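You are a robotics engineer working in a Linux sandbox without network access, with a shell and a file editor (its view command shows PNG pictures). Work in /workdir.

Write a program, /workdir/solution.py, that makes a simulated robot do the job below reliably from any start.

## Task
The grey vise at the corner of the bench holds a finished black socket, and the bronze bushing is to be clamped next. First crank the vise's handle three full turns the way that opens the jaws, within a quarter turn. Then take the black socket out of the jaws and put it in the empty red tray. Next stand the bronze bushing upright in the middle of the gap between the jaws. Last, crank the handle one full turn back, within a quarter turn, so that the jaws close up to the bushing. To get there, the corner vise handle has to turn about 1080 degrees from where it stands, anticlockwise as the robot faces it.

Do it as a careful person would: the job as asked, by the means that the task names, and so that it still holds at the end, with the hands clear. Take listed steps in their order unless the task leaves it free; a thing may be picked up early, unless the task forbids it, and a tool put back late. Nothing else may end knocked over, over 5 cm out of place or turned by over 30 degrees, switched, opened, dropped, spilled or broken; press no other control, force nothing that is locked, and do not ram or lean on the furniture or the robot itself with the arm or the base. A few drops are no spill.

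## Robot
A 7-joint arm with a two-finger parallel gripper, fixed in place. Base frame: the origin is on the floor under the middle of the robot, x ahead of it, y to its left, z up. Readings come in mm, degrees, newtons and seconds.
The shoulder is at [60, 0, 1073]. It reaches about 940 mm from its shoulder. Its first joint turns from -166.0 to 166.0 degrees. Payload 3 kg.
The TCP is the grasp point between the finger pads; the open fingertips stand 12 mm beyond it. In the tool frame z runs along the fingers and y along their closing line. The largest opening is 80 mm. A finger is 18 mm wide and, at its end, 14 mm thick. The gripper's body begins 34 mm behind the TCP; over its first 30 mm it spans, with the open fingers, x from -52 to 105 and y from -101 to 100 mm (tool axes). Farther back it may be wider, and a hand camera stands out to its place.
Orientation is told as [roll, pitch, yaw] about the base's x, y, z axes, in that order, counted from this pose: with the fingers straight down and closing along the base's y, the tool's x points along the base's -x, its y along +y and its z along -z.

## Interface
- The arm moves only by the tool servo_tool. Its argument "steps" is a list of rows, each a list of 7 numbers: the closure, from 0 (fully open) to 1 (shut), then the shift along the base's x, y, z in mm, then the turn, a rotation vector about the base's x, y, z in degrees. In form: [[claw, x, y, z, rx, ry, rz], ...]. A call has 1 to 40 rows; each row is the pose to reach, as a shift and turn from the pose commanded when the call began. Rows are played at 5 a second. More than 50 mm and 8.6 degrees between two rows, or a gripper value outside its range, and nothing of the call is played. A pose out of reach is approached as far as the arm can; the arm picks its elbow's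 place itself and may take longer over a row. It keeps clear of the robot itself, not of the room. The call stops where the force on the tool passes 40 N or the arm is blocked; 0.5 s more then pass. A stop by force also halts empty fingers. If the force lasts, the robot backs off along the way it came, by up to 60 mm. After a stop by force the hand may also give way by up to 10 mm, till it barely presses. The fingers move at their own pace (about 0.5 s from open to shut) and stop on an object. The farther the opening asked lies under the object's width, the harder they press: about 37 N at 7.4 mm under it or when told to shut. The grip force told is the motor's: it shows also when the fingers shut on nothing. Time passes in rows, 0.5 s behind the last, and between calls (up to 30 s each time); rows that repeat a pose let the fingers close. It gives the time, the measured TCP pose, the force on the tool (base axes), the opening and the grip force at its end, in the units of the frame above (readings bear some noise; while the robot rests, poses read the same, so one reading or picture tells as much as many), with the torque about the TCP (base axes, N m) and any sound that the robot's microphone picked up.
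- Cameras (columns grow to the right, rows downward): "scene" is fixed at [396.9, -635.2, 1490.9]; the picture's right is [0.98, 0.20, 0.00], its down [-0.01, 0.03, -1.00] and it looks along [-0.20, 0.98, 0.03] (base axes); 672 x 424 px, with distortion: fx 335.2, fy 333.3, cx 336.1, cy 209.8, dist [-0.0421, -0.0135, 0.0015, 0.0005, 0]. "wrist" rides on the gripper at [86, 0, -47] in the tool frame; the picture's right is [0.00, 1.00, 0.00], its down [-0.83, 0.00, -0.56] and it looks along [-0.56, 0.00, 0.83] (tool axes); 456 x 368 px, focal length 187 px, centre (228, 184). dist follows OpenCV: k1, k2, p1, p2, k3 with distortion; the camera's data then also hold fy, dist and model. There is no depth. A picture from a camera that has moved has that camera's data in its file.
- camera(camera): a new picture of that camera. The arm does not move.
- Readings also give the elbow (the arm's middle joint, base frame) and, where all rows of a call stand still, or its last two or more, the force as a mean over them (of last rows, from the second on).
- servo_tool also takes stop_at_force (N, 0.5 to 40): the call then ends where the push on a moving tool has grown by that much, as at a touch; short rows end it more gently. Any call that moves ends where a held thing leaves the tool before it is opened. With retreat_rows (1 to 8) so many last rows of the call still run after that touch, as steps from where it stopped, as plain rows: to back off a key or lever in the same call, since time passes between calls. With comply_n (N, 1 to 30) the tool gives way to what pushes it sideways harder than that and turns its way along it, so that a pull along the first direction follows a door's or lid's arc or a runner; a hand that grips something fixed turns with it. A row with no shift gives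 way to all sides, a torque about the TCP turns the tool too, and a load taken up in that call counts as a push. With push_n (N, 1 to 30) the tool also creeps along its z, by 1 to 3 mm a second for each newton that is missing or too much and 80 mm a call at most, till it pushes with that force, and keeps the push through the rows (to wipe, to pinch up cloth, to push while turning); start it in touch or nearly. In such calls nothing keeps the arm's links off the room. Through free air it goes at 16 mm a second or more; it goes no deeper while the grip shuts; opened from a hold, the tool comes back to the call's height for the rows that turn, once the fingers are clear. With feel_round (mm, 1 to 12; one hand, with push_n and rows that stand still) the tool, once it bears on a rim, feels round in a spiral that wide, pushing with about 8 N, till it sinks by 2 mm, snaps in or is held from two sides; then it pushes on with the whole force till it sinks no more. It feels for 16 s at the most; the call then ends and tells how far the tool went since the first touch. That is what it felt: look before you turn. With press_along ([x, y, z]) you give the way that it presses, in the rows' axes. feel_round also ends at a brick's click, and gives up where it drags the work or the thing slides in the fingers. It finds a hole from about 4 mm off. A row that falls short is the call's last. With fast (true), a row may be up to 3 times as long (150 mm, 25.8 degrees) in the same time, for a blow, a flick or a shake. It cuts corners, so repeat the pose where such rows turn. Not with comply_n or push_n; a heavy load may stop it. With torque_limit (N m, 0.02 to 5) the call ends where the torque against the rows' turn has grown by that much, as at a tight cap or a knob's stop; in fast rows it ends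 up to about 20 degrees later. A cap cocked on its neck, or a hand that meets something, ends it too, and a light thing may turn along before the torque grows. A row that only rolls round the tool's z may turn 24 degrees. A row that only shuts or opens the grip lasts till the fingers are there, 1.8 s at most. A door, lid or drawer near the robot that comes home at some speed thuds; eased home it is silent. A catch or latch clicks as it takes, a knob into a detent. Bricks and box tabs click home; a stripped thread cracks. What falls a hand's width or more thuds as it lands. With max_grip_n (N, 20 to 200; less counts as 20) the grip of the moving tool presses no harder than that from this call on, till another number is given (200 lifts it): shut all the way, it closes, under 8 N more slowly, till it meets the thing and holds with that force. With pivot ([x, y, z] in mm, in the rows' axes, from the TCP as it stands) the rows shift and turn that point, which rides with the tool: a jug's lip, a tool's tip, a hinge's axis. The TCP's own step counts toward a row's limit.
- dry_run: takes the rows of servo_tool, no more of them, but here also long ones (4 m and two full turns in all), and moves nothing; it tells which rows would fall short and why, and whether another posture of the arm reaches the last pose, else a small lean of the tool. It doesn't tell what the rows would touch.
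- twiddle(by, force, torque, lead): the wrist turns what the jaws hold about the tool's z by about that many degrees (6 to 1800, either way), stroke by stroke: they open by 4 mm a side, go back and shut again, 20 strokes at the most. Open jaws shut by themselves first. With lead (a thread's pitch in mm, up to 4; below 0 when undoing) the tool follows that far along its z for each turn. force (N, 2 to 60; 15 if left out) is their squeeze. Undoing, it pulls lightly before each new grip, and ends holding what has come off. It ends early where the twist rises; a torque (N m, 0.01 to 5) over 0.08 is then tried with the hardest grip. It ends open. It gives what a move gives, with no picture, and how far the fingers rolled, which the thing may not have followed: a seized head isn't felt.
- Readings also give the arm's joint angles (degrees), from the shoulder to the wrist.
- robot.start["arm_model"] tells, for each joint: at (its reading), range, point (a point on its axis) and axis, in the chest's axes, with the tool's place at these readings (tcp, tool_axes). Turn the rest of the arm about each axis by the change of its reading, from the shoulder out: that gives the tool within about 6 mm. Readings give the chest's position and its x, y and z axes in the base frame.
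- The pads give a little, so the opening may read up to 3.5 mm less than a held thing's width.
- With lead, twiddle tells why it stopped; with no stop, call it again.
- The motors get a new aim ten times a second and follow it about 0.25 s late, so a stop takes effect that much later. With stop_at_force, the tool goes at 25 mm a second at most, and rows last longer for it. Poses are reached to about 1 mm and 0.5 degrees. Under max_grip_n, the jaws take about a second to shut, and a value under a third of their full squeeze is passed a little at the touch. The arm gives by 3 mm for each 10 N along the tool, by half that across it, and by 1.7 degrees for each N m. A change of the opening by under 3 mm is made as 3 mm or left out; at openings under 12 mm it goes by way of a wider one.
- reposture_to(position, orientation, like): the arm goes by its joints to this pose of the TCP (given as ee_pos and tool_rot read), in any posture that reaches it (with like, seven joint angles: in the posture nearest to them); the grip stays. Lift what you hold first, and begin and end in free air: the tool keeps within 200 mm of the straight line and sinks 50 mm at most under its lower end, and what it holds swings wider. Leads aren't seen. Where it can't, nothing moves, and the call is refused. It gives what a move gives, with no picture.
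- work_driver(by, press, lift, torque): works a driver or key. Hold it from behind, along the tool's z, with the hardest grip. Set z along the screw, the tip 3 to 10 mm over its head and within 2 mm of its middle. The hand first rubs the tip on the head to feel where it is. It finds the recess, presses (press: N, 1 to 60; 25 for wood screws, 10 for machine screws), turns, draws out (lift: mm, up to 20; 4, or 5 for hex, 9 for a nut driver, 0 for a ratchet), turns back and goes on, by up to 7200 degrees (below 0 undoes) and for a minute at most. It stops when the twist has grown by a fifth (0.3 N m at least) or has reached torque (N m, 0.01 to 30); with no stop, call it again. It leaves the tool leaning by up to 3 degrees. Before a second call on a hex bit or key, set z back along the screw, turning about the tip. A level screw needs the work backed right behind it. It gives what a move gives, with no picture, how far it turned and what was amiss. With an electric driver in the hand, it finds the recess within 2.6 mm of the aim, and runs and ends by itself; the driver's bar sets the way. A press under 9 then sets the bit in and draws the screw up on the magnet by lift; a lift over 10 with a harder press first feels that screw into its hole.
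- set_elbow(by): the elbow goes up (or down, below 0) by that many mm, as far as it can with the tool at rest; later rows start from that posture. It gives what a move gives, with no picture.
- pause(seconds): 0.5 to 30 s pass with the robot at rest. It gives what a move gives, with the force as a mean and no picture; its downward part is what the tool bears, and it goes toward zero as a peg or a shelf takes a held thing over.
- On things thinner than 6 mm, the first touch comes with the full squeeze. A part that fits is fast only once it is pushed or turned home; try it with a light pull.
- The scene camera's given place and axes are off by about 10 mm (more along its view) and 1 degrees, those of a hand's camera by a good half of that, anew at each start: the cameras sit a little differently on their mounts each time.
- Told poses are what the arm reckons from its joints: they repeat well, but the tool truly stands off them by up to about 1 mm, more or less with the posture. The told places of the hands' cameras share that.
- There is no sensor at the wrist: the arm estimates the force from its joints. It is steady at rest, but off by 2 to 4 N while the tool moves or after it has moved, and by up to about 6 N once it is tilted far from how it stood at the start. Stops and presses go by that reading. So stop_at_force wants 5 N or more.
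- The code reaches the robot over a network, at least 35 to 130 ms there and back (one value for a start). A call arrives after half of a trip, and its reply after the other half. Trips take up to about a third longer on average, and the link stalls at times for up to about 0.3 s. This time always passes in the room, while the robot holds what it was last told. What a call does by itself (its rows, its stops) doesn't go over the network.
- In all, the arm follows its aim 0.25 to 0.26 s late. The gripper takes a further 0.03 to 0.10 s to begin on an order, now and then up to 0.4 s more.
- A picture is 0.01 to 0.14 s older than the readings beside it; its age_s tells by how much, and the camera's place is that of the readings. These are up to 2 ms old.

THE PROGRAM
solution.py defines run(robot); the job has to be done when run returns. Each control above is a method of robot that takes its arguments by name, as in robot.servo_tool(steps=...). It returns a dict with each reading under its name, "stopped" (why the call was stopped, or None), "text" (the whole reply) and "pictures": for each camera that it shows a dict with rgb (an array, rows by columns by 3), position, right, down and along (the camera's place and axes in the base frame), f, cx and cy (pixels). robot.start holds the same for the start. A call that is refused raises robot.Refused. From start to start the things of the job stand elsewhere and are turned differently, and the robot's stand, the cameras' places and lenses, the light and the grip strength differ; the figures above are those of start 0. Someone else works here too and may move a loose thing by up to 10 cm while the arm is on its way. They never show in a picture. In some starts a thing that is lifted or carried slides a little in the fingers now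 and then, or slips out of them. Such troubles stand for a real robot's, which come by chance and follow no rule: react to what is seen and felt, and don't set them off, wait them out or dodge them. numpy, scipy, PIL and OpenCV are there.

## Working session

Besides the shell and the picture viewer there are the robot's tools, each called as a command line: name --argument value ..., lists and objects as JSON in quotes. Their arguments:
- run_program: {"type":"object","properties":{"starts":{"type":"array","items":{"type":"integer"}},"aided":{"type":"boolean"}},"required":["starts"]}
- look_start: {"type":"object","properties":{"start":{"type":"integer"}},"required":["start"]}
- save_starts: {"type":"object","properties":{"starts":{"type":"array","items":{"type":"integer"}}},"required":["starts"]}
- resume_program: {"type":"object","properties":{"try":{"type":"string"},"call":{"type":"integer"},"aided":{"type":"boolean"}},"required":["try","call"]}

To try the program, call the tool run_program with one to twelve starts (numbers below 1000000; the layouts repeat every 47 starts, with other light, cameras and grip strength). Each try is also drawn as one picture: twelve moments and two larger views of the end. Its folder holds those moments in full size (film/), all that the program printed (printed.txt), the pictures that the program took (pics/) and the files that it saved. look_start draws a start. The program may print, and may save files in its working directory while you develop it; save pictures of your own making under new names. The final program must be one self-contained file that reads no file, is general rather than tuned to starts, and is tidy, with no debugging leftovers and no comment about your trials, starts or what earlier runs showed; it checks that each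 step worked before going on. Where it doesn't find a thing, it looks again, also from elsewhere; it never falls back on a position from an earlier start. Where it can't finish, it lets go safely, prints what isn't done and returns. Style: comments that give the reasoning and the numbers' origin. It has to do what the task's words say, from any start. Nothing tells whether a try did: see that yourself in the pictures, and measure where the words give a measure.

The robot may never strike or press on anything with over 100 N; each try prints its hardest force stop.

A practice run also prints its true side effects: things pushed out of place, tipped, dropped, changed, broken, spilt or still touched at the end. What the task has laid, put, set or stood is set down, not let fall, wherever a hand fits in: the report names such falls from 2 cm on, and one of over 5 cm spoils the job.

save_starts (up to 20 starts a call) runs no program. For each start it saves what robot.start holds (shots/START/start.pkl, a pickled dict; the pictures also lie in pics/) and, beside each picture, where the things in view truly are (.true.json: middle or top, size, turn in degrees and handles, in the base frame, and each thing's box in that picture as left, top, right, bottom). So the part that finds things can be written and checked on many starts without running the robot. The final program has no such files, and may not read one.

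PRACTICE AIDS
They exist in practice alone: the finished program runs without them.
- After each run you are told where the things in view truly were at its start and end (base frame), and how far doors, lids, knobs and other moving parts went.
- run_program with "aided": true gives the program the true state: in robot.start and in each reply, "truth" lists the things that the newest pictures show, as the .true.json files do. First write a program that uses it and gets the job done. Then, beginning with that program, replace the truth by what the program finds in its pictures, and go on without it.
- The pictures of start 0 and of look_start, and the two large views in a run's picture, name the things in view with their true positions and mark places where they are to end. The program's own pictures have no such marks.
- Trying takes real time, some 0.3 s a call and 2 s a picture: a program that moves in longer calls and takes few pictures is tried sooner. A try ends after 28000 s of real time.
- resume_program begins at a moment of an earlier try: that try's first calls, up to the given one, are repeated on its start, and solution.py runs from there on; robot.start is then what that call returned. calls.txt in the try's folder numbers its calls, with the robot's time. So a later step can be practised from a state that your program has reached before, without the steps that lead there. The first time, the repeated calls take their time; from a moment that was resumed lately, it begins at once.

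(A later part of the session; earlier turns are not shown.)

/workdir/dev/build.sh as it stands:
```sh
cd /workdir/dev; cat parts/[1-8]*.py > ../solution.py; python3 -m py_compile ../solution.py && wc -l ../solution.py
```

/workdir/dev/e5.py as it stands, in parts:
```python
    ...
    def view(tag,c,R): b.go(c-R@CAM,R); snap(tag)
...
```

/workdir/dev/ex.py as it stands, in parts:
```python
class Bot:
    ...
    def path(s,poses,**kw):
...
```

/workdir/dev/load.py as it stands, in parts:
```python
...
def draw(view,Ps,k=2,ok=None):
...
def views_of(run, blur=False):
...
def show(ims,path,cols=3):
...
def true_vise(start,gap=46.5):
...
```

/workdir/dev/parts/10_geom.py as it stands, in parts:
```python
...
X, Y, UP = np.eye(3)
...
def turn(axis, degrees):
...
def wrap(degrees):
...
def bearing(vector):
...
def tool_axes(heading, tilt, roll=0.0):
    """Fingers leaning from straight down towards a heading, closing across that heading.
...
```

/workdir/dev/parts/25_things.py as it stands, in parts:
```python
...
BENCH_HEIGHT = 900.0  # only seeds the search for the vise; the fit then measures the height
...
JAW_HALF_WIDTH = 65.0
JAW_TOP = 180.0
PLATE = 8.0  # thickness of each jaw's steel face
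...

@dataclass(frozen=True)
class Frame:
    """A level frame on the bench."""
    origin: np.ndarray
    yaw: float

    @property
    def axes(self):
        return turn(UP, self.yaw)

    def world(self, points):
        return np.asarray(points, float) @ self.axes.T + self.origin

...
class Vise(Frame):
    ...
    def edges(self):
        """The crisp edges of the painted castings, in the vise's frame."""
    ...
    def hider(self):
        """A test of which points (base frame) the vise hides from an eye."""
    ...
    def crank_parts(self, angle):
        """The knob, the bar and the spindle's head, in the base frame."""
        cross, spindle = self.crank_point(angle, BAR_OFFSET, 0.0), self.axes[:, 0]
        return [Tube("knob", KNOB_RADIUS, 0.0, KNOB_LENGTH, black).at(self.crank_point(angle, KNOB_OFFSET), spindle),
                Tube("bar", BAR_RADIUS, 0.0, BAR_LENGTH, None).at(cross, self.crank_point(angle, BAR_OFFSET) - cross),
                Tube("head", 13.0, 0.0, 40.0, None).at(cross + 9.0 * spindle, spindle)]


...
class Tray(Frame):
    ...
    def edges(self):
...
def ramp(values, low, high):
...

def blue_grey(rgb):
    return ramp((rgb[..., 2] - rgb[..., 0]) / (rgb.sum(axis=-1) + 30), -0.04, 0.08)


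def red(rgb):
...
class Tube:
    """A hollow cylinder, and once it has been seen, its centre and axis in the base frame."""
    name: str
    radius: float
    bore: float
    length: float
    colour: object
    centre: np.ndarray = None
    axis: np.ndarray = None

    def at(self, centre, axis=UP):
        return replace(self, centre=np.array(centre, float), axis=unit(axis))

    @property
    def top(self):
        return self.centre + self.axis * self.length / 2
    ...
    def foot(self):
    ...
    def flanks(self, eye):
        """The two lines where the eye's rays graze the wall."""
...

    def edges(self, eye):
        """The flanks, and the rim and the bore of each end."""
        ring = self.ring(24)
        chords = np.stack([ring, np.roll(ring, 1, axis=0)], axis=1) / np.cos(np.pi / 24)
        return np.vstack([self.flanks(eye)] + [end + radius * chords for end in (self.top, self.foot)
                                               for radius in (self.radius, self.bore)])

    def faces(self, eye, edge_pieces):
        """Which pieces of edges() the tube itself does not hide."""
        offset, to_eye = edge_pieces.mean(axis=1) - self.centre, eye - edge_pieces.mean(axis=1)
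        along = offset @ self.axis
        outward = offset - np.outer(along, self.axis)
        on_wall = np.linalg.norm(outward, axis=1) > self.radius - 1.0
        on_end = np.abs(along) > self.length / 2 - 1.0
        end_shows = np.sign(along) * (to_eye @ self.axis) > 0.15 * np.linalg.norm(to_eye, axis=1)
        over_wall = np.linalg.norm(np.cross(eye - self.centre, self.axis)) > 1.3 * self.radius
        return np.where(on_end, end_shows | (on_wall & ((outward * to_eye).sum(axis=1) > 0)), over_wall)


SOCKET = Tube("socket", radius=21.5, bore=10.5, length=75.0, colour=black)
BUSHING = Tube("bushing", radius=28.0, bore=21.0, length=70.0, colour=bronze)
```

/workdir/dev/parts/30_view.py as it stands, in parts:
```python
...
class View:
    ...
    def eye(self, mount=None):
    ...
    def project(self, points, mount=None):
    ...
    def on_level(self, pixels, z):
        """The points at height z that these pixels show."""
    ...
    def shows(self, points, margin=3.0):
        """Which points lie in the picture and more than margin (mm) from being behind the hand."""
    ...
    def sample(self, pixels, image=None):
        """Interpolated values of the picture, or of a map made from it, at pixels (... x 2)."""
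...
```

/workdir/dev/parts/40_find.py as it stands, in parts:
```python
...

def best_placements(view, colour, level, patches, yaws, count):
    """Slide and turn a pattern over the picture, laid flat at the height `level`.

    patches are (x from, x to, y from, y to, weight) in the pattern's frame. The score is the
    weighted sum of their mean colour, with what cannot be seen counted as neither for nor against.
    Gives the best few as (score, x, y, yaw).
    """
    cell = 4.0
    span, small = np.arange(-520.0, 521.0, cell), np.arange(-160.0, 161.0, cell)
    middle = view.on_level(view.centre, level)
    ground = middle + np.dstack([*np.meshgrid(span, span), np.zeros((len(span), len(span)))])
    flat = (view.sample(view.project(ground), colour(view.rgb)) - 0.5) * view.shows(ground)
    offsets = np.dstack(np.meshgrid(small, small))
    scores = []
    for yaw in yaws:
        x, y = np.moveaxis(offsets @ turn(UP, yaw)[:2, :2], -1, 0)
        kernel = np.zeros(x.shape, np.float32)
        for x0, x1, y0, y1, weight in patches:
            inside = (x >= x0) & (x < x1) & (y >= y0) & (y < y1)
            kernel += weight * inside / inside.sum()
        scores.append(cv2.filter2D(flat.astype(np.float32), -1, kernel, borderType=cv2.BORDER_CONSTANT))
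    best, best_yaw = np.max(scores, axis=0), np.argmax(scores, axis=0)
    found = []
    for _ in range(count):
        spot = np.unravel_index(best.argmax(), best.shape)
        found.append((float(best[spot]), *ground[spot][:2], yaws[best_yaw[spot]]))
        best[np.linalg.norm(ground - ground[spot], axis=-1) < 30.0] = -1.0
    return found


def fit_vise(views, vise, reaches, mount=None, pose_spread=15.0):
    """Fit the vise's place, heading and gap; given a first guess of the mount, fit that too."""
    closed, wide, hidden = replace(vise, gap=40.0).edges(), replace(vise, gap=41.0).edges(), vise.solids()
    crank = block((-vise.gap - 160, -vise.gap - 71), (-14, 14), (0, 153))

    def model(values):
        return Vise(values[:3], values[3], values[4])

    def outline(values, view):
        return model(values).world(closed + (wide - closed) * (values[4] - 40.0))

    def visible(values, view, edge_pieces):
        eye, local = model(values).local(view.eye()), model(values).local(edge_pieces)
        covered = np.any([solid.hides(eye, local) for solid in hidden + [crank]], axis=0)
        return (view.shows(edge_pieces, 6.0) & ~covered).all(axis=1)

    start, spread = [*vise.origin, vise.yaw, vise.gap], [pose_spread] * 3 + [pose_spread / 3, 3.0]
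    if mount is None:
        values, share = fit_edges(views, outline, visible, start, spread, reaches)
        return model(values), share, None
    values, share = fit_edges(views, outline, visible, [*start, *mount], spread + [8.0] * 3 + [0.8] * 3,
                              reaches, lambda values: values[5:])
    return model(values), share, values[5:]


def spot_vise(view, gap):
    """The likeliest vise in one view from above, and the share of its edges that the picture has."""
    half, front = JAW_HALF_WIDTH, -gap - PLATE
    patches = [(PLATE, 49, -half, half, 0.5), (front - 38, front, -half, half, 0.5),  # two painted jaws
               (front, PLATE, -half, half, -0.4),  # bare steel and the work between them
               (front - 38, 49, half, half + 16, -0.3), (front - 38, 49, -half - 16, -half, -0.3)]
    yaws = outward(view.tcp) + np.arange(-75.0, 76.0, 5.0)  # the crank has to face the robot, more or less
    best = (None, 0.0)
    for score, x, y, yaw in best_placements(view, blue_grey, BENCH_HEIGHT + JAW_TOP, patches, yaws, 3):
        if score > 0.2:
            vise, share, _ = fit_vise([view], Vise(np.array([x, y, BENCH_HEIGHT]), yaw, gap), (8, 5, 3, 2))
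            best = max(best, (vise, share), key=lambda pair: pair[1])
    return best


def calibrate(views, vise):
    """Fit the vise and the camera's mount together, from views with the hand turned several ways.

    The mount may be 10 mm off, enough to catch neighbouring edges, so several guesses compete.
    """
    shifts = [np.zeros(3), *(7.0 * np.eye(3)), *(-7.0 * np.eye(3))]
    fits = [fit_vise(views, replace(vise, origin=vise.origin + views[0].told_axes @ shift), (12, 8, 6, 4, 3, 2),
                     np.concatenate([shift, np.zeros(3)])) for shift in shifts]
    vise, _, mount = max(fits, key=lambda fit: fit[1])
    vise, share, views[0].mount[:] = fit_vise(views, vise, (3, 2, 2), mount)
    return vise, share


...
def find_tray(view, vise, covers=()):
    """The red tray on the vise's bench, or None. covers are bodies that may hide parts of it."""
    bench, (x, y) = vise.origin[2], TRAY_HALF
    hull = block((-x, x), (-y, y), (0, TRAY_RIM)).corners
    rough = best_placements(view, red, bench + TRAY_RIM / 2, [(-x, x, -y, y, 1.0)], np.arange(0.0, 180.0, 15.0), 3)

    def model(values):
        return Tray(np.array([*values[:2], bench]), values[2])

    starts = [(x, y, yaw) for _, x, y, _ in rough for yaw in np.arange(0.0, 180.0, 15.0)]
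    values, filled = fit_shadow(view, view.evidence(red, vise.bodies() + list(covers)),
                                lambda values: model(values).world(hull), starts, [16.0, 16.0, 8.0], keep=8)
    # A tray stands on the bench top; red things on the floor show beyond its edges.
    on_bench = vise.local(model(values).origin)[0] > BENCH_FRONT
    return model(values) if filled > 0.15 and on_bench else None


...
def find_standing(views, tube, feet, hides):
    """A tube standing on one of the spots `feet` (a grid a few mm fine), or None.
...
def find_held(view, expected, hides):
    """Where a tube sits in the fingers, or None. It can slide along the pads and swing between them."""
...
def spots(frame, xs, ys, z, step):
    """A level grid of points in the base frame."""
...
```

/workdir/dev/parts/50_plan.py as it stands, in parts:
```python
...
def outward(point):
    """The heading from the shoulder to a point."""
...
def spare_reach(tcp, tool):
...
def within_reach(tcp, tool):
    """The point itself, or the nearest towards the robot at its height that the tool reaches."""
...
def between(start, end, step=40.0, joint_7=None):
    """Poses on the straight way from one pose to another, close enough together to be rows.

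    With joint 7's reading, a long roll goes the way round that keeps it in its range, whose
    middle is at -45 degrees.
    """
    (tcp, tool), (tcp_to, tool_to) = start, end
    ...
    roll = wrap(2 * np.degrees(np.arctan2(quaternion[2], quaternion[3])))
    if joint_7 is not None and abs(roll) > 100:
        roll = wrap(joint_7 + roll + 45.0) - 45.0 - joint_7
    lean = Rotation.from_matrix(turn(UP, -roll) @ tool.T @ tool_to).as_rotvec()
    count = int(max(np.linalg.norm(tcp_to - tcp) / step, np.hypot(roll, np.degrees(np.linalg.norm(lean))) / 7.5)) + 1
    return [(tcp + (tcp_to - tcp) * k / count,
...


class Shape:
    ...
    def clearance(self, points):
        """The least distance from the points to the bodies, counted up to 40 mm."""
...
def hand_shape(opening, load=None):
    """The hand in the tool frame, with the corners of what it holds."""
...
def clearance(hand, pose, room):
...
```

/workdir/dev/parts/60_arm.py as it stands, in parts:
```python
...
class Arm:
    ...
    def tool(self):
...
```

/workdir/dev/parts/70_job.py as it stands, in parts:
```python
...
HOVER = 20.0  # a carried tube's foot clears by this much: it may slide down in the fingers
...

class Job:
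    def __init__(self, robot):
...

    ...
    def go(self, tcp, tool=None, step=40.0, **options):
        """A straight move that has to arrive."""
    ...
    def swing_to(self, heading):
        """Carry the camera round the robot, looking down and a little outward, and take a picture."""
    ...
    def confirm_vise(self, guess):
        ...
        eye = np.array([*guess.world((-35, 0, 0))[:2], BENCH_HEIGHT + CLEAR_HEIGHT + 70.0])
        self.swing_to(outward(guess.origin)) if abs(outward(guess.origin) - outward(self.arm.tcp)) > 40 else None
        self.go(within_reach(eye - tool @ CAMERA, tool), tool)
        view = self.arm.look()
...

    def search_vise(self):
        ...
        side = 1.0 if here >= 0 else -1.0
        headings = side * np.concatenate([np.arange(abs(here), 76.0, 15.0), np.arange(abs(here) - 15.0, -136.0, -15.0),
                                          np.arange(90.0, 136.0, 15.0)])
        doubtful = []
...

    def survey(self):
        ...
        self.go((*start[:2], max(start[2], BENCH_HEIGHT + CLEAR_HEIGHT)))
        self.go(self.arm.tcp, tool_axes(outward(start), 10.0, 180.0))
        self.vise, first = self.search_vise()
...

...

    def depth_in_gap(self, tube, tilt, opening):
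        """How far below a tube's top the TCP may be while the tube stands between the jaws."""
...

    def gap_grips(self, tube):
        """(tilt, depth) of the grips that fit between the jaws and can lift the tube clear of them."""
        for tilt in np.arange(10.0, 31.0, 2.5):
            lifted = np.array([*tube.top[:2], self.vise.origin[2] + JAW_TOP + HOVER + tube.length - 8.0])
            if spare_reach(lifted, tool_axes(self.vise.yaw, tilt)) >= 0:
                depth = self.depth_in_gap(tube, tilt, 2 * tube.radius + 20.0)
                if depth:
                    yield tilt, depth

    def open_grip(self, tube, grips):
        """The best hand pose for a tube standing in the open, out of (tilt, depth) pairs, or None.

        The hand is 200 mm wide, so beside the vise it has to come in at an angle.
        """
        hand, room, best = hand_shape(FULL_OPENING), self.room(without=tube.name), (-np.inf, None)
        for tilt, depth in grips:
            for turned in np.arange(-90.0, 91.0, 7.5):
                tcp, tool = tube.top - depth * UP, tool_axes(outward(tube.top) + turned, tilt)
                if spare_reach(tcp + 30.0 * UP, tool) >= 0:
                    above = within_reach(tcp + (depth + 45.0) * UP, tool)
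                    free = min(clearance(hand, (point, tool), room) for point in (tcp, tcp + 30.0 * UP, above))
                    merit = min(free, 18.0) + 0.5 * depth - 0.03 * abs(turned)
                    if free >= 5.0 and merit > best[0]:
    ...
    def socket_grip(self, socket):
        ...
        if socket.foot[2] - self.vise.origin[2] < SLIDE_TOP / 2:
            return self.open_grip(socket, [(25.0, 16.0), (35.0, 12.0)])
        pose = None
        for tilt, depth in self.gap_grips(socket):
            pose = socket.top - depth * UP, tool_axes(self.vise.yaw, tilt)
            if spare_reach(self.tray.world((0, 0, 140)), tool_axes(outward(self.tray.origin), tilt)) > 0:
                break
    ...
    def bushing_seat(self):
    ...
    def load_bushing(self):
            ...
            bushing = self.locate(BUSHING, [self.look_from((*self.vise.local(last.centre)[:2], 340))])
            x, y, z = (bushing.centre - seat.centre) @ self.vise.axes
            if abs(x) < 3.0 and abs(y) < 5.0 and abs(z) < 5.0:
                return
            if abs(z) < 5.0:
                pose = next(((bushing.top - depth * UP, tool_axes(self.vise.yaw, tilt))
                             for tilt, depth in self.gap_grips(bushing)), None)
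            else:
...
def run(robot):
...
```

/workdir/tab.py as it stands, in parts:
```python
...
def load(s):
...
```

View /tmp/a.png

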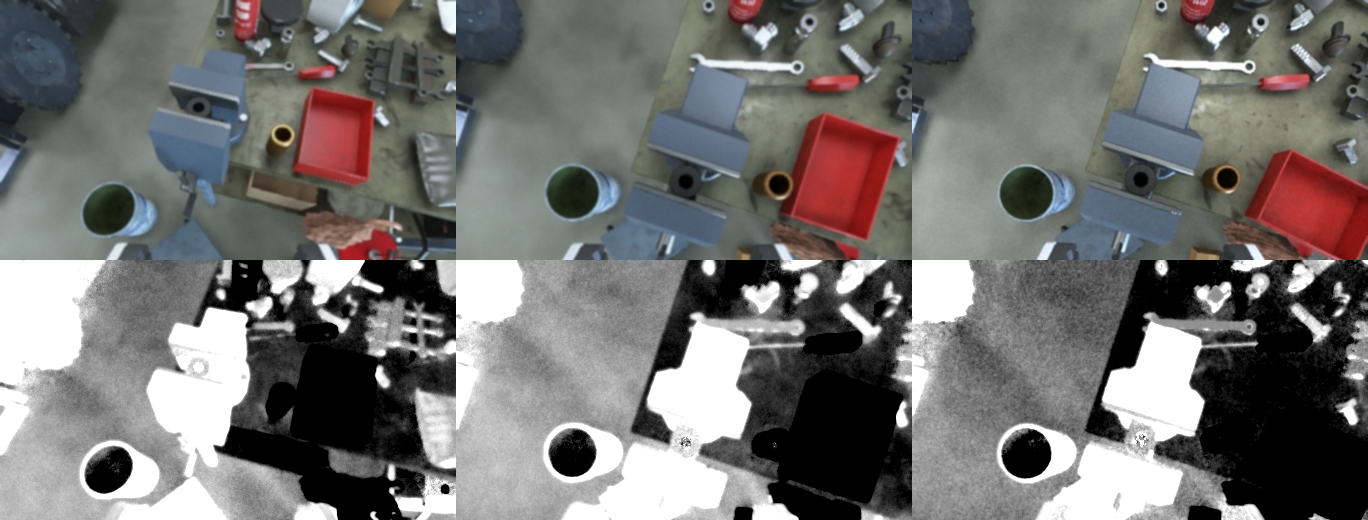

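```bash
cd /workdir/dev; python3 - <<'EOF'
import re
p='parts/25_things.py'; s=open(p).read()
s=s.replace('''def blue_grey(rgb):
    return ramp((rgb[..., 2] - rgb[..., 0]) / (rgb.sum(axis=-1) + 30), -0.04, 0.08)
''','''def blue_grey(rgb):
    blueness = (rgb[..., 2] - rgb[..., 0]) / (rgb.sum(axis=-1) + 30)
    return ramp(blueness - np.median(blueness), 0.01, 0.08)  # against floor and bench, so that a colour cast drops out
''')
open(p,'w').write(s)
p='parts/40_find.py'; s=open(p).read()
a=s.index('def best_placements'); b=s.index('def fit_vise')
s=s[:a]+'''def best_placements(view, colour, level, patches, lines, yaws, count):
    """Slide and turn a pattern over the picture, laid flat at the height `level`.

    patches are (x from, x to, y from, y to, weight) in the pattern's frame and score by their mean
    colour. lines are narrow patches that score by the edges that run along them. What cannot be
    seen counts neither for nor against. Gives the best few as (score, x, y, yaw).
    """
    cell = 2.5
    span, small = np.arange(-400.0, 401.0, cell), np.arange(-140.0, 141.0, cell)
    middle = view.on_level(view.centre, level)
    ground = middle + np.dstack([*np.meshgrid(span, span), np.zeros((len(span), len(span)))])
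    pixels, seen = view.project(ground), view.shows(ground)
    coloured = (view.sample(pixels, colour(view.rgb)) - 0.5) * seen
    slope_y, slope_x = np.gradient(view.sample(pixels), axis=(0, 1))
    # Squaring the slope as a complex number makes rising and falling edges alike.
    grain = ((slope_x + 1j * slope_y) ** 2).sum(axis=-1) / ((slope_x ** 2 + slope_y ** 2).sum(axis=-1) + 60.0) * seen

    def response(image, rectangles, yaw):
        x, y = np.moveaxis(np.dstack(np.meshgrid(small, small)) @ turn(UP, yaw)[:2, :2], -1, 0)
        kernel = np.zeros(x.shape, np.float32)
        for x0, x1, y0, y1, weight in rectangles:
            inside = (x >= x0) & (x < x1) & (y >= y0) & (y < y1)
            kernel += weight * inside / inside.sum()
        return cv2.filter2D(image.astype(np.float32), -1, kernel, borderType=cv2.BORDER_CONSTANT)

    lines = [(x0, x1, y0, y1, weight if y1 - y0 > x1 - x0 else -weight) for x0, x1, y0, y1, weight in lines]
    scores = [response(coloured, patches, yaw) + response((grain * np.exp(-2j * np.radians(yaw))).real, lines, yaw)
              for yaw in yaws]
    best, best_yaw = np.max(scores, axis=0), np.argmax(scores, axis=0)
    found = []
    for _ in range(count):
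        spot = np.unravel_index(best.argmax(), best.shape)
        found.append((float(best[spot]), *ground[spot][:2], yaws[best_yaw[spot]]))
        best[np.linalg.norm(ground - ground[spot], axis=-1) < 15.0] = -1.0
    return found


'''+s[b:]
a=s.index('def spot_vise'); b=s.index('def calibrate')
s=s[:a]+'''def spot_vise(view, gap):
    """The likeliest vise in one view from above, and the share of its edges that the picture has."""
    half, front = JAW_HALF_WIDTH, -gap - PLATE
    patches = [(PLATE, 49, -half, half, 0.4), (front - 38, front, -half, half, 0.4), (-gap, 0, -22, 22, -0.2),
               (front - 38, 49, half, half + 16, -0.2), (front - 38, 49, -half - 16, -half, -0.2)]
    lines = [(x - 3, x + 3, -half, half, 0.15) for x in (49, PLATE, 0, -gap, front, front - 38)]
    lines += [(x0, x1, y - 3, y + 3, 0.15) for x0, x1 in ((0, 49), (front - 38, -gap)) for y in (-half, half)]
    yaws = outward(view.tcp) + np.arange(-72.0, 73.0, 4.0)  # the crank has to face the robot, more or less
    fits = [fit_vise([view], Vise(np.array([x, y, BENCH_HEIGHT]), yaw, gap), (8, 5, 3, 2))[:2]
            for _, x, y, yaw in best_placements(view, blue_grey, BENCH_HEIGHT + JAW_TOP, patches, lines, yaws, 4)]
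    return max(fits, key=lambda fit: fit[1])


'''+s[b:]
s=s.replace("[(-x, x, -y, y, 1.0)], np.arange(0.0, 180.0, 15.0), 3)","[(-x, x, -y, y, 1.0)], [], np.arange(0.0, 180.0, 15.0), 3)")
open(p,'w').write(s)
EOF
cat > t3.py <<'EOF'
from load import *
from multiprocessing import Pool
_bp=best_placements; LAST=[]
def spy(*a):
    r=_bp(*a); LAST[:]=r; return r
import load; load.best_placements=spy
def job(run):
    s=int(run.split('start')[1]); true=true_vise(s); V=views_of(run); V[0].mount[:]=0; out=f'{run}:'
    L=open(f'/workdir/runs/{run}/log.txt').read().split('\n')
    ks=[int(L[i-1].split()[1]) for i,l in enumerate(L) if l.startswith(('sweep','confirm'))]; fp=0; fs=0; t0=time.time()
    for k in ks:
        v,sh=spot_vise(V[k],46.0); d=wrap(outward(V[k].tcp)-outward(true.origin))
        n=int(np.argmin([np.hypot(x-true.origin[0],y-true.origin[1]) for _,x,y,_ in LAST]))
        ok=v is not None and np.linalg.norm(v.origin-true.origin)<25 and abs(wrap(v.yaw-true.yaw))<4
        if abs(d)<47: out+=f' [{d:.0f}] {sh:.2f}{"" if ok else "X"}#{n}/{LAST[0][0]:.2f}'
        if not ok: fp=max(fp,sh); fs=max(fs,LAST[0][0])
    return out+f' fp {fp:.2f} {fs:.2f} {(time.time()-t0)/max(1,len(ks)):.1f}s'
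if __name__=='__main__':
    runs=[r.split('/')[3] for r in sorted(glob.glob('/workdir/runs/'+sys.argv[1]+'*/views.pkl')) if os.path.getsize(r)>1000]
    for o in Pool(2).map(job,runs): print(o)
EOF
OMP_NUM_THREADS=1 python3 t3.py 01
```

```text
010_start1: [2] 0.92#0/1.39 [1] 0.93#0/1.44 fp 0.00 0.00 0.8s
011_start11: [-34] 0.57X#3/0.58 [-19] 0.93#1/1.24 [-4] 0.89#2/1.29 [11] 0.97#0/1.44 [26] 0.85#0/0.65 [41] 0.32X#2/0.48 fp 0.62 0.74 0.7s
011_start13: [-13] 0.83#1/1.24 [0] 0.96#0/1.36 fp 0.00 0.00 0.8s
011_start16: [-33] 0.67X#2/0.51 [-18] 0.84#0/1.34 [0] 0.99#0/1.43 fp 0.67 0.68 0.7s
011_start2: [-42] 0.61X#2/0.69 [-27] 0.66X#3/0.58 [-12] 0.81#0/1.38 [1] 0.95#1/1.50 fp 0.66 0.69 0.7s
011_start32: [18] 0.86#0/1.34 [33] 0.37X#0/0.48 [3] 0.92#1/1.47 [-12] 0.89#2/1.16 [-27] 0.57X#3/0.60 [-42] 0.64X#3/0.53 fp 0.64 0.66 0.7s
011_start34: [-18] 0.83#0/1.41 [-3] 0.90#0/1.33 [12] 0.90#0/1.54 [1] 0.97#0/1.44 fp 0.00 0.00 0.8s
011_start4: [-4] 0.91#0/1.24 [1] 0.98#0/1.46 fp 0.00 0.00 0.7s
011_start44: [-30] 0.61X#2/0.52 [-15] 0.94#1/1.18 [0] 0.98#0/1.36 fp 0.61 0.52 0.7s
011_start7: [-15] 0.84#1/1.22 [-0] 0.95#0/1.22 [15] 0.92#0/1.21 [30] 0.31X#0/0.51 [45] 0.39X#3/0.45 [-30] 0.57X#2/0.54 [-45] 0.55X#0/0.65 fp 0.58 0.65 0.7s
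011_start8: [-18] 0.86#1/1.34 [0] 0.98#0/1.38 fp 0.00 0.00 0.7s
```

```bash
cd /workdir/dev; cat >> load.py <<'EOF'
def marks(run,word):
    "(view index, line) for log lines starting with word"
    L=open(f'/workdir/runs/{run}/log.txt').read().split('\n'); k=-1; out=[]
    for l in L:
        if l.startswith('    view'): k=int(l.split()[1])
        if l.startswith(word): out.append((k,l))
    return out
import re
def nums(l): return np.array([float(x) for x in re.findall(r'-?\d+\.\d*(?:e-?\d+)?',l)])
EOF
cat > t2.py <<'EOF'
from load import *
ims=[]
for run in ('010_start1','011_start2'):
    V=views_of(run); H=true_vise(int(run.split('start')[1]),64.5).hider()
    for j,(k,l) in enumerate(marks(run,'held')[:3]):
        n=nums(l); v=V[k]; T=SOCKET if j==0 else BUSHING
        t=T.at(v.tcp+v.tool@n[6:9],v.tool@n[9:12]); P=t.edges(v.eye()); P=P[t.faces(v.eye(),P)&v.shows(P).all(1)]
        ims.append(draw(v,[P],2)[150:620,230:690])
show(ims,'/tmp/a.png')
EOF
python3 t2.py
```

```text
(no output)
```

View /tmp/a.png

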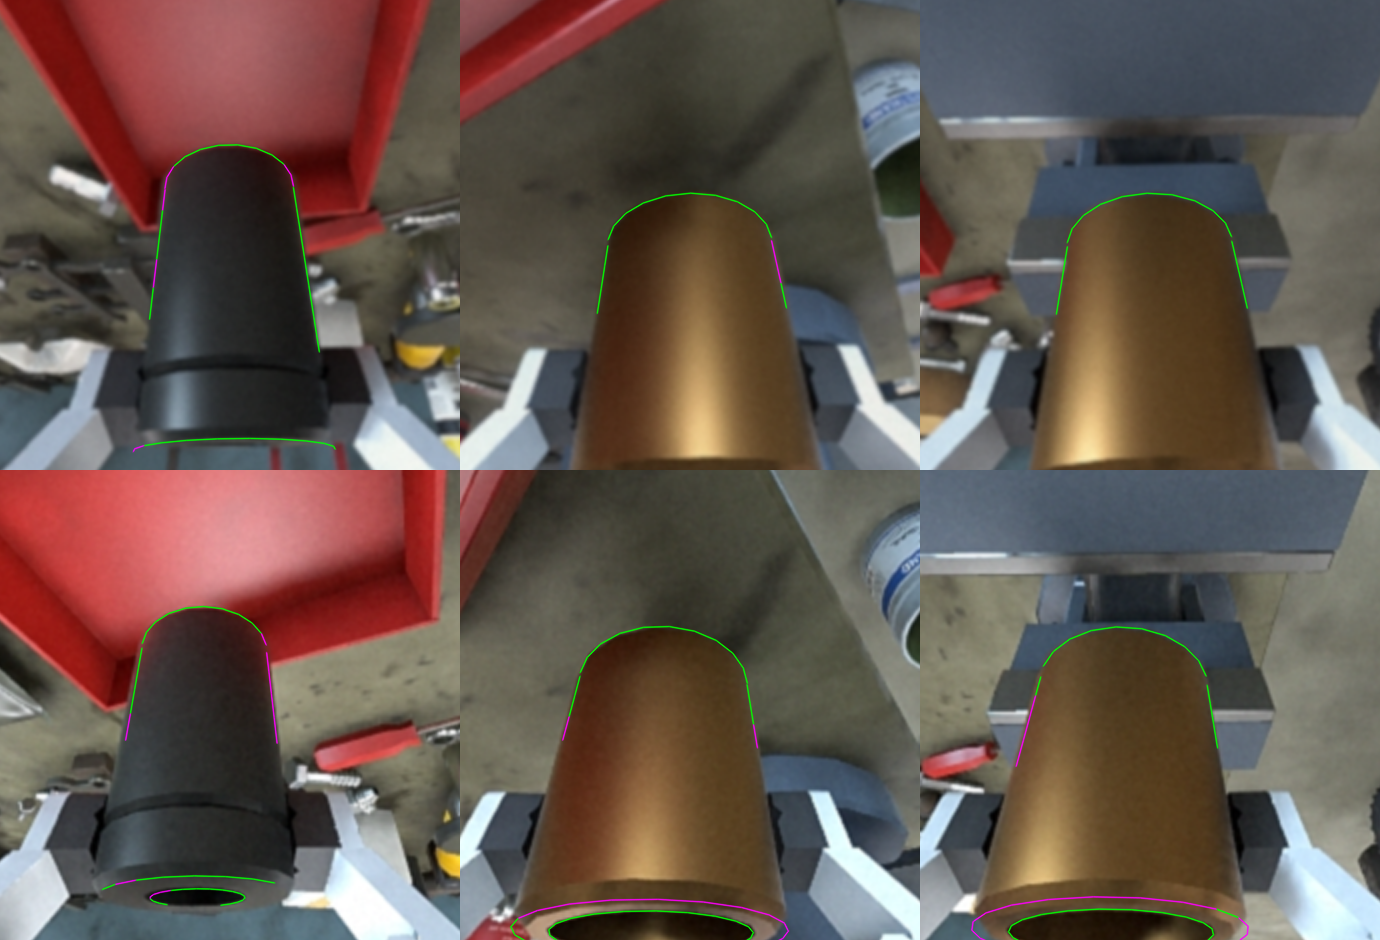

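```bash
cd /workdir/dev; python3 - <<'EOF'
p='parts/25_things.py'; s=open(p).read()
a=s.index('    def edges(self, eye):\n        """The flanks'); b=s.index('SOCKET = Tube')
s=s[:a]+'''    def edges(self, eye):
        """The flanks, and at each end the bore and both sides of the chamfer."""
        ring = self.ring(24)
        chords = np.stack([ring, np.roll(ring, 1, axis=0)], axis=1) / np.cos(np.pi / 24)
        circles = ((self.radius, self.length / 2 - CHAMFER), (self.radius - CHAMFER, self.length / 2),
                   (self.bore, self.length / 2))
        return np.vstack([self.flanks(eye)] + [self.centre + end * along * self.axis + radius * chords
                                               for end in (-1, 1) for radius, along in circles])

    def faces(self, eye, edge_pieces):
        """Which pieces of edges() the tube itself does not hide."""
        offset, to_eye = edge_pieces.mean(axis=1) - self.centre, eye - edge_pieces.mean(axis=1)
        along = offset @ self.axis
        outward = offset - np.outer(along, self.axis)
        on_wall = np.linalg.norm(outward, axis=1) > self.radius - CHAMFER / 2
        on_end = np.abs(along) > self.length / 2 - CHAMFER - 0.5
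        rise = np.sign(along) * (to_eye @ self.axis)
        out = (outward * to_eye).sum(axis=1) / np.linalg.norm(outward, axis=1)
        end_shows = np.where(on_wall, (out > 0) | (rise + out > 0), rise > 0.15 * np.linalg.norm(to_eye, axis=1))
        over_wall = np.linalg.norm(np.cross(eye - self.centre, self.axis)) > 1.3 * self.radius
        return np.where(on_end, end_shows, over_wall)


CHAMFER = 2.0
'''+s[b:]
open(p,'w').write(s)
EOF
cat > t4.py <<'EOF'
from load import *
import load
TB={1:(645,-539),2:(880,0),4:(541,641),13:(622,-551),44:(617,631)}
data=[]
for run in ('010_start1','011_start2','011_start4','011_start13','011_start44'):
    s=int(run.split('start')[1]); V=views_of(run); H=true_vise(s,64.5).hider()
    k,l=marks(run,'held')[1]; n=nums(l); v=V[k]
    pk=[(kk,nums(x)) for kk,x in marks(run,'pick') if kk<k and 'None' not in x][-1]; p=pk[1]
    used=p[3:] if np.linalg.norm(p[3:]-p[:3])>3 else p[:3]
    true=n[:3]+(np.array([*TB[s],935.])-used)@v.tool
    kl=[kk for kk,x in marks(run,'located bushing') if kk<k][-1]
    data.append((s,v,H,n,true,V[pk[0]],V[kl],true_vise(s,64.5)))
for c,r,b in ((0.01,28,21),(1.5,28,21),(2,28,21),(2.5,28,21),(3,28,21),(2,28,20),(2,27.7,21),(2,28,22)):
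    load.CHAMFER=c; T=replace(BUSHING,radius=r,bore=b); out=[];o2=[];o3=[]
    for s,v,H,n,true,vp,vl,vs in data:
        f=find_held(v,T.at(v.tcp+v.tool@n[:3],v.tool@n[3:6]),H)
        out.append([*((f.centre-v.tcp)@v.tool-true)[[0,2]],np.degrees((f.axis@v.tool)[0]-n[3])] if f else [99]*3)
        for o,w in ((o2,vp),(o3,vl)):
            g=find_standing([w],T,spots(Frame(np.array([*TB[s],900.]),0),(-8,8),(-8,8),0,2),H)
            o.append(((g.centre-[*TB[s],935])@vs.axes)[:2] if g else [99]*2)
    print(c,r,b,'held x',np.array(out)[:,0],'z',np.array(out)[:,1],'a',np.array(out)[:,2],'near',np.array(o2).T.ravel(),'top',np.array(o3).T.ravel())
EOF
python3 t4.py
```

```text
0.01 28 21 held x [-0.2 -2.3 -2.9 -3.2 -2.4] z [-1.5  2.2 -1.1  1.1 -1.1] a [ 3.3 -1.   2.4 -1.1  2.6] near [-2.9 -1.3 99.  99.   0.2 -2.9 -1.9 99.  99.  -1.3] top [ 1.3 -1.8  0.2  0.3 -0.  -4.2 -0.5  0.4  0.4  1. ]
1.5 28 21 held x [-1.8 -1.1 -3.6 -2.1 -2.1] z [3.4 1.9 2.2 0.8 0.7] a [ 4.7 -0.7  1.2 -0.6  2.4] near [-1.1 -0.8  1.6 99.   1.1 -0.9 -1.6  2.7 99.   1.6] top [-0.9 -1.6 -0.3  0.1  0.  -2.5 -0.6 -0.5  0.   0.9]
2 28 21 held x [-0.8 -0.6 -2.9 -1.6 -2.6] z [1.1 1.5 1.5 0.6 2. ] a [ 0.1 -0.4  0.8 -0.5 -0.2] near [-1.  99.   1.6  1.2 99.  -0.6 99.   2.6  0.1 99. ] top [-0.9 -1.7 -0.4  0.  -0.2 -2.4 -0.6 -0.2 -0.1  0.8]
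2.5 28 21 held x [-0.1 -0.3 -2.4 -1.3 -1.8] z [0.7 1.3 1.  0.5 1. ] a [ 0.7 -0.2  0.4 -0.4 -0.1] near [-0.5 99.   1.4  1.5 99.  -0.1 99.   2.5 -1.3 99. ] top [-0.8 -1.6 -0.3  0.2 -0.1 -2.  -0.6  0.1  0.2  1. ]
3 28 21 held x [-0.3  0.  -2.  -1.  -1.6] z [1.  1.2 0.6 0.3 0.9] a [-0.6 -0.3 -0.1 -0.3 -1. ] near [99.  -2.5  1.3 99.  99.  99.  -4.3  2.2 99.  99. ] top [-0.8 -1.4 -0.1  0.3 -0.  -1.7 -0.4  0.4  0.3  1. ]
2 28 20 held x [-0.3 -0.5 -2.9 -1.5 -2.6] z [0.5 1.4 1.5 0.7 2. ] a [ 1.   0.4  0.8  0.3 -0.2] near [-0.4  0.  99.   0.4  0.6 -0.2  0.6 99.  -0.6  0.3] top [-0.7 -1.5 -0.2  0.2 -0.2 -1.6 -0.4  0.1  0.   0.7]
2 27.7 21 held x [-1.5 -0.3 -2.4 -1.3 -1.2] z [2.6 1.4 1.3 0.5 0.1] a [-0.5 -0.4  1.1 -0.5  1.9] near [-0.3 99.   1.5  1.1  1.  -0.2 99.   2.3  0.1  1.5] top [-1.  -1.5 -0.3  0.2 -0.1 -2.1 -0.5 -0.1 -0.1  0.8]
2 28 22 held x [ 1.4 -0.9 -2.9 -2.1 -2.6] z [-1.7  1.6  1.5  0.9  2. ] a [ 3.7 -0.7  0.8 -0.9 -0.2] near [-0.8 -1.6 99.  99.  99.  -0.4 -2.9 99.  99.  99. ] top [-0.4 -2.6 -0.1 -1.7  0.1 -3.4 -1.4 -1.2 -0.5 -0.7]
```

```bash
cd /workdir/dev; cat > t2.py <<'EOF'
from load import *
TB={1:(645,-539),2:(880,0),4:(541,641),13:(622,-551),44:(617,631)}
ims=[]
for run in ('010_start1','011_start4','011_start13'):
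    s=int(run.split('start')[1]); V=views_of(run)
    k=marks(run,'pick')[1][0]; v=V[k]
    g=np.dstack([*np.meshgrid(np.arange(-36,36,.2),np.arange(-36,36,.2)),np.zeros((360,360))])
    ax=turn(UP,bearing(v.tool[:,1]))
    im=v.sample(v.project(g@ax.T+[*TB[s],970.]))[...,::-1].astype(np.uint8).copy()
    for r in (20,22,26,28):
        for a in range(0,360,30): cv2.ellipse(im,(180,180),(r*5,r*5),0,a,a+8,(0,255,0),1,cv2.LINE_AA)
    ims.append(im)
for run in ('010_start1','011_start4','011_start13'):
    V=views_of(run); k,l=marks(run,'pick')[0]; v=V[k]; c=nums(l)[3:6]+37.5*UP
    ax=turn(UP,bearing(v.tool[:,1]))
    im=(v.sample(v.project(g@ax.T+c))[...,::-1]*2).clip(0,255).astype(np.uint8).copy()
    for r in (10.5,19.5,21.5):
        for a in range(0,360,30): cv2.ellipse(im,(180,180),(int(r*5),int(r*5)),0,a,a+8,(0,255,0),1,cv2.LINE_AA)
    ims.append(im)
show(ims,'/tmp/a.png')
EOF
python3 t2.py
```

```text
(no output)
```

View /tmp/a.png

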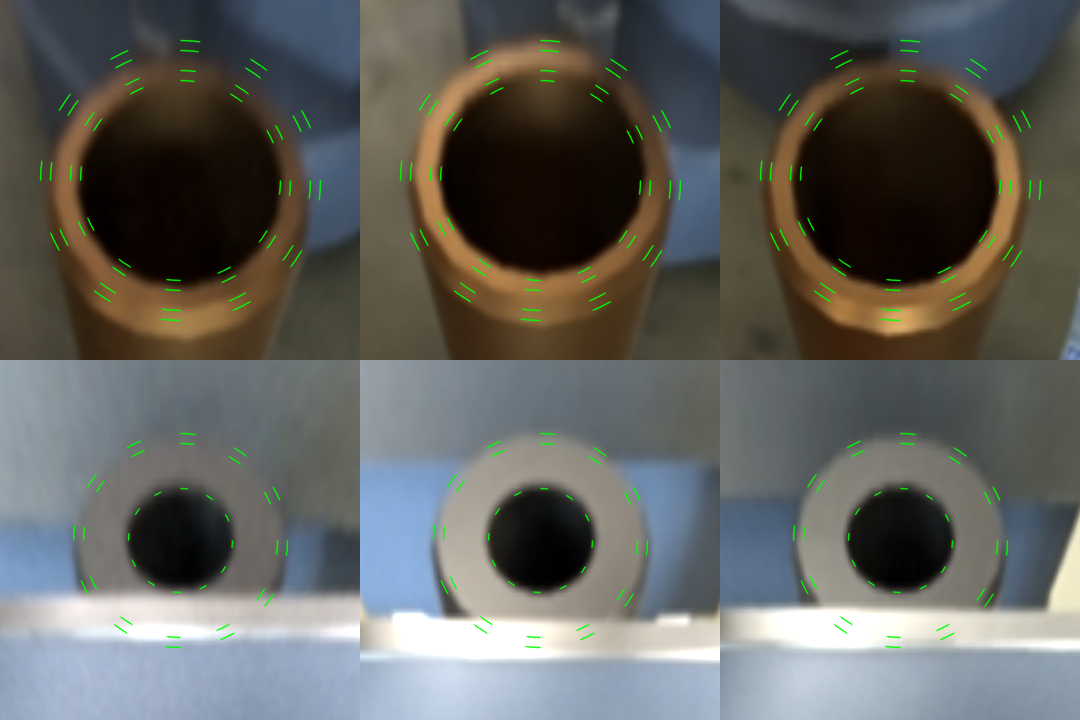

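```bash
cd /workdir/dev; python3 - <<'EOF'
p='parts/25_things.py'; s=open(p).read()
s=s.replace('CHAMFER = 2.0\n','').replace('CHAMFER','self.chamfer')
s=s.replace('''    colour: object
    centre''','''    colour: object = None
    chamfer: float = 0.0
    centre''')
s=s.replace('length=75.0, colour=black)','length=75.0, colour=black, chamfer=1.3)').replace('radius=28.0, bore=21.0, length=70.0, colour=bronze)','radius=27.6, bore=20.2, length=70.0, colour=bronze, chamfer=3.0)')
s=s.replace('BAR_LENGTH, None)','BAR_LENGTH)').replace('40.0, None)','40.0)').replace('KNOB_LENGTH, black)','KNOB_LENGTH)')
open(p,'w').write(s)
EOF
sed -i 's/^for c,r,b in .*/for c,r,b in ((3,27.6,20.2),(3,27.3,20.2),(3,27.6,20),(3,28,20),(3.3,27.6,20),(2.7,27.3,20.2)):/; s/load.CHAMFER=c; T=replace(BUSHING,radius=r,bore=b)/T=replace(BUSHING,radius=r,bore=b,chamfer=c)/' t4.py; python3 t4.py; grep -h -A2 "^pick" ../runs/011_start{2,4,13,44}/log.txt | head -0; grep -h -B1 "^held" ../runs/011_start{2,4,13,44}/log.txt | grep -v held | head -0;  for s in 2 4 13 44; do grep -o "w[0-9.]* g[0-9.]*" ../runs/011_start$s/log.txt | awk '{if (substr($2,2)+0>10) print}' | uniq | tr '\n' ' '; echo; done
```

```text
3 27.6 20.2 held x [ 1.2  0.9 -1.3 -0.  -0.5] z [-0.3  0.7  0.  -0.1 -0.4] a [0.7 0.2 0.3 0.1 0. ] near [-0.3 -0.9  0.5  0.8  0.1 -0.8 -0.2  1.1 -1.   0.4] top [-0.4 -1.2  0.2  0.3  0.1 -1.2 -0.3  0.7  0.3  1.1]
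3 27.3 20.2 held x [ 0.9  1.4 -0.6  0.5 -0.4] z [ 0.6  0.5 -0.5 -0.4  0. ] a [-0.4  0.2  0.7  0.1 -0.5] near [-0.4 -1.3 99.   0.7 -0.2 -1.2 -0.7 99.  -1.6 -0.1] top [-0.4 -1.1  0.2  0.4  0.2 -1.3 -0.3  0.7  0.3  1.2]
3 27.6 20 held x [ 0.3  0.9 -1.3 -0.  -0.5] z [ 1.   0.7  0.  -0.1 -0.4] a [-0.8  0.2  0.3  0.1  0. ] near [-0.5 -0.9  0.5  0.8  0.1 -0.9 -0.2  1.1 -1.   0.4] top [-0.3 -1.2  0.3  0.3  0.1 -1.2 -0.3  0.7  0.3  1.1]
3 28 20 held x [-0.3  0.2 -2.  -0.8 -1.6] z [1.  1.  0.6 0.2 0.9] a [-0.6  0.1 -0.1 -0.1 -1. ] near [-0.2 -0.3 99.   0.9  0.8 -0.2  0.4 99.  -0.1  1.2] top [-0.4 -1.3  0.2  0.3 -0.  -1.2 -0.4  0.7  0.3  1. ]
3.3 27.6 20 held x [ 0.6  1.2 -0.9  0.3 -0.3] z [ 0.6  0.5 -0.3 -0.3 -0.6] a [-1.   0.4  0.1  0.3 -0.3] near [-0.6 -0.9  0.4  0.8  0.  -1.  -0.3  1.1 -1.   0.3] top [-0.2 -1.2  0.3  0.4  0.2 -1.1 -0.3  0.8  0.3  1.1]
2.7 27.3 20.2 held x [ 0.3  1.2 -1.   0.2 -0.4] z [ 1.2  0.6 -0.  -0.2 -0.3] a [-0.5  0.2  0.9  0.1  0.5] near [-0.3 -1.2 99.   0.7 -0.1 -1.1 -0.6 99.  -1.5 -0. ] top [-0.4 -1.2  0.2  0.4  0.1 -1.2 -0.3  0.6  0.3  1.1]
w44.0 g39.1 w44.0 g38.8 w44.0 g39.2 w44.0 g38.5 w44.0 g38.9 w55.5 g39.1 w55.5 g38.9 w55.5 g39.5 w55.5 g38.7 w55.5 g38.9 w55.5 g38.8 w55.5 g39.3 w55.5 g38.2 w55.5 g39.3 w55.5 g38.7 w55.5 g38.8 w55.5 g38.9 w55.5 g39.2 w55.5 g39.1 w55.5 g38.9 
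w43.8 g36.8 w43.8 g36.7 w43.8 g37.1 w43.8 g36.7 w43.8 g37.2 w43.8 g36.3 w56.0 g36.9 w56.0 g36.4 w56.0 g36.6 w56.0 g37.6 w56.0 g37.1 w56.0 g37.4 w56.0 g36.8 
w44.1 g24.1 w44.1 g24.2 w44.1 g23.7 w44.1 g24.3 w44.1 g24.0 w44.1 g23.4 w54.2 g24.2 w54.2 g24.1 w54.2 g24.3 w54.2 g24.2 w54.2 g23.9 w54.2 g24.0 w54.2 g24.1 
w43.9 g36.3 w43.9 g36.2 w43.9 g36.0 w43.9 g35.5 w43.9 g36.2 w43.9 g36.0 w43.9 g36.2 w55.2 g36.2 w55.2 g35.8 w55.2 g35.7 w55.2 g35.9 w55.2 g35.3 w55.2 g35.6 
```

```bash
cd /workdir/dev; python3 - <<'EOF'
p='parts/50_plan.py'; s=open(p).read()
s=s.replace('''    With joint 7's reading, a long roll goes the way round that keeps it in its range, whose
    middle is at -45 degrees.
''','''    With joint 7's reading, the roll goes the way round that keeps it in its range, whose middle
    is at -45 degrees. Swinging round the robot turns a hanging hand without that joint's help.
''')
s=s.replace('''    if joint_7 is not None and abs(roll) > 100:
        roll = wrap(joint_7 + roll + 45.0) - 45.0 - joint_7
''','''    if joint_7 is not None:
        swing = wrap(outward(tcp_to) - outward(tcp)) * -tool_to[2, 2]
        roll -= 360.0 * round((joint_7 + roll + swing + 45.0) / 360.0) if abs(roll) > 20.0 else 0.0
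''')
open(p,'w').write(s)

p='parts/70_job.py'; s=open(p).read()
s=s.replace('''        self.swing_to(outward(guess.origin)) if abs(outward(guess.origin) - outward(self.arm.tcp)) > 40 else None
''','''        if abs(outward(guess.origin) - outward(self.arm.tcp)) > 40.0:
            self.swing_to(outward(guess.origin))
''')
s=s.replace("np.arange(abs(here) - 15.0, -136.0, -15.0),\n                                          np.arange(90.0, 136.0, 15.0)])","np.arange(abs(here) - 15.0, -106.0, -15.0),\n                                          np.arange(90.0, 106.0, 15.0)])")
s=s.replace("self.go(self.arm.tcp, tool_axes(outward(start), 10.0, 180.0))","self.go(self.arm.tcp, tool_axes(outward(start), 10.0, 180.0))")
a=s.index('    def depth_in_gap'); b=s.index('    def open_grip')
s=s[:a]+'''    def gap_grips(self, tube):
        """The grips that fit between the jaws and can lift the tube clear of them, most upright first."""
        hand, room = hand_shape(2 * tube.radius + 24.0), self.room(without=tube.name)
        rise = (self.vise.origin[2] + JAW_TOP + HOVER - tube.foot[2]) * UP
        for tilt in np.arange(10.0, 31.0, 2.5):
            # Leaning fingers need room towards the moving jaw, so they may grip a little past the middle.
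            for depth, past in itertools.product(np.arange(18.0, 6.9, -1.0), (0.0, 2.0, 4.0)):
                grip = Grip(tilt, depth, past)
                tcp, tool = grip.pose(tube, self.vise.yaw)
                if spare_reach(tcp + rise, tool) >= 0 and clearance(hand, (tcp, tool), room) >= 2.5:
                    yield grip
                    break

'''+s[b:]
s=s.replace('''        for tilt, depth in grips:
            for turned in np.arange(-90.0, 91.0, 7.5):
                tcp, tool = tube.top - depth * UP, tool_axes(outward(tube.top) + turned, tilt)
''','''        for grip in grips:
            for turned in np.arange(-90.0, 91.0, 7.5):
                tcp, tool = grip.pose(tube, outward(tube.top) + turned)
''').replace("above = within_reach(tcp + (depth + 45.0) * UP, tool)","above = within_reach(tcp + (grip.depth + 45.0) * UP, tool)").replace("0.5 * depth -","0.5 * grip.depth -")
s=s.replace("[(25.0, 16.0), (35.0, 12.0)]","[Grip(25.0, 16.0), Grip(35.0, 12.0)]")
s=s.replace('''        for tilt, depth in self.gap_grips(socket):
            pose = socket.top - depth * UP, tool_axes(self.vise.yaw, tilt)
            if spare_reach(self.tray.world((0, 0, 140)), tool_axes(outward(self.tray.origin), tilt)) > 0:''','''        for grip in self.gap_grips(socket):
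            pose = grip.pose(socket, self.vise.yaw)
            if spare_reach(self.tray.world((0, 0, 140)), tool_axes(outward(self.tray.origin), grip.tilt)) > 0:''')
s=s.replace('''                pose = next(((bushing.top - depth * UP, tool_axes(self.vise.yaw, tilt))
                             for tilt, depth in self.gap_grips(bushing)), None)''','''                pose = next((grip.pose(bushing, self.vise.yaw) for grip in self.gap_grips(bushing)), None)''')
s=s.replace('''            x, y, z = (bushing.centre - seat.centre) @ self.vise.axes
            if abs(x) < 3.0 and abs(y) < 5.0 and abs(z) < 5.0:''','''            _, y, z = (bushing.centre - seat.centre) @ self.vise.axes
            if abs(y) < 6.0 and abs(z) < 5.0:''')
s=s.replace('''class Job:''','''@dataclass(frozen=True)
class Grip:
    """How the fingers take a standing tube: their lean, and how far below its top and past its axis."""
    tilt: float
    depth: float
    past: float = 0.0

    def pose(self, tube, heading):
        return tube.top + turn(UP, heading) @ (self.past, 0.0, -self.depth), tool_axes(heading, self.tilt)


class Job:''')
open(p,'w').write(s)
EOF
cat > t5.py <<'EOF'
from load import *
class R: start={}
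for s,y in ((8,0),(8,11),(44,0),(7,0),(0,0),(10,0)):
    j=Job(R); j.vise=true_vise(s,64.5); t0=time.time()
    print(s,[(g.tilt,g.depth,g.past) and f'{g.tilt}/{g.depth:.0f}/{g.past:.0f}' for g in j.gap_grips(SOCKET.at(j.vise.world((-44,y,98+37.5))))],[f'{g.tilt}/{g.depth:.0f}/{g.past:.0f}' for g in j.gap_grips(j.bushing_seat())],round(time.time()-t0,1))
EOF
python3 t5.py; bash build.sh
```

```text
8 ['22.5/15/4', '25.0/13/4', '27.5/10/4', '30.0/7/4'] ['25.0/16/4', '27.5/13/4', '30.0/10/4'] 0.5
8 ['25.0/13/4', '27.5/10/4', '30.0/7/4'] ['25.0/16/4', '27.5/13/4', '30.0/10/4'] 0.5
44 ['17.5/18/2', '20.0/17/4', '22.5/15/4', '25.0/13/4', '27.5/10/4', '30.0/7/4'] ['20.0/18/2', '22.5/18/4', '25.0/16/4', '27.5/13/4', '30.0/10/4'] 0.5
7 ['12.5/18/0', '15.0/18/2', '17.5/18/2', '20.0/17/4', '22.5/15/4', '25.0/13/4', '27.5/10/4', '30.0/7/4'] ['15.0/18/0', '17.5/18/0', '20.0/18/2', '22.5/18/4', '25.0/16/4', '27.5/13/4', '30.0/10/4'] 0.5
0 ['10.0/18/0', '12.5/18/0', '15.0/18/2', '17.5/18/2', '20.0/17/4', '22.5/15/4', '25.0/13/4', '27.5/10/4', '30.0/7/4'] ['12.5/18/0', '15.0/18/0', '17.5/18/0', '20.0/18/2', '22.5/18/4', '25.0/16/4', '27.5/13/4', '30.0/10/4'] 0.5
10 ['10.0/18/0', '12.5/18/0', '15.0/18/2', '17.5/18/2', '20.0/17/4', '22.5/15/4', '25.0/13/4', '27.5/10/4', '30.0/7/4'] ['10.0/18/0', '12.5/18/0', '15.0/18/0', '17.5/18/0', '20.0/18/2', '22.5/18/4', '25.0/16/4', '27.5/13/4', '30.0/10/4'] 0.5
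1387 ../solution.py
```

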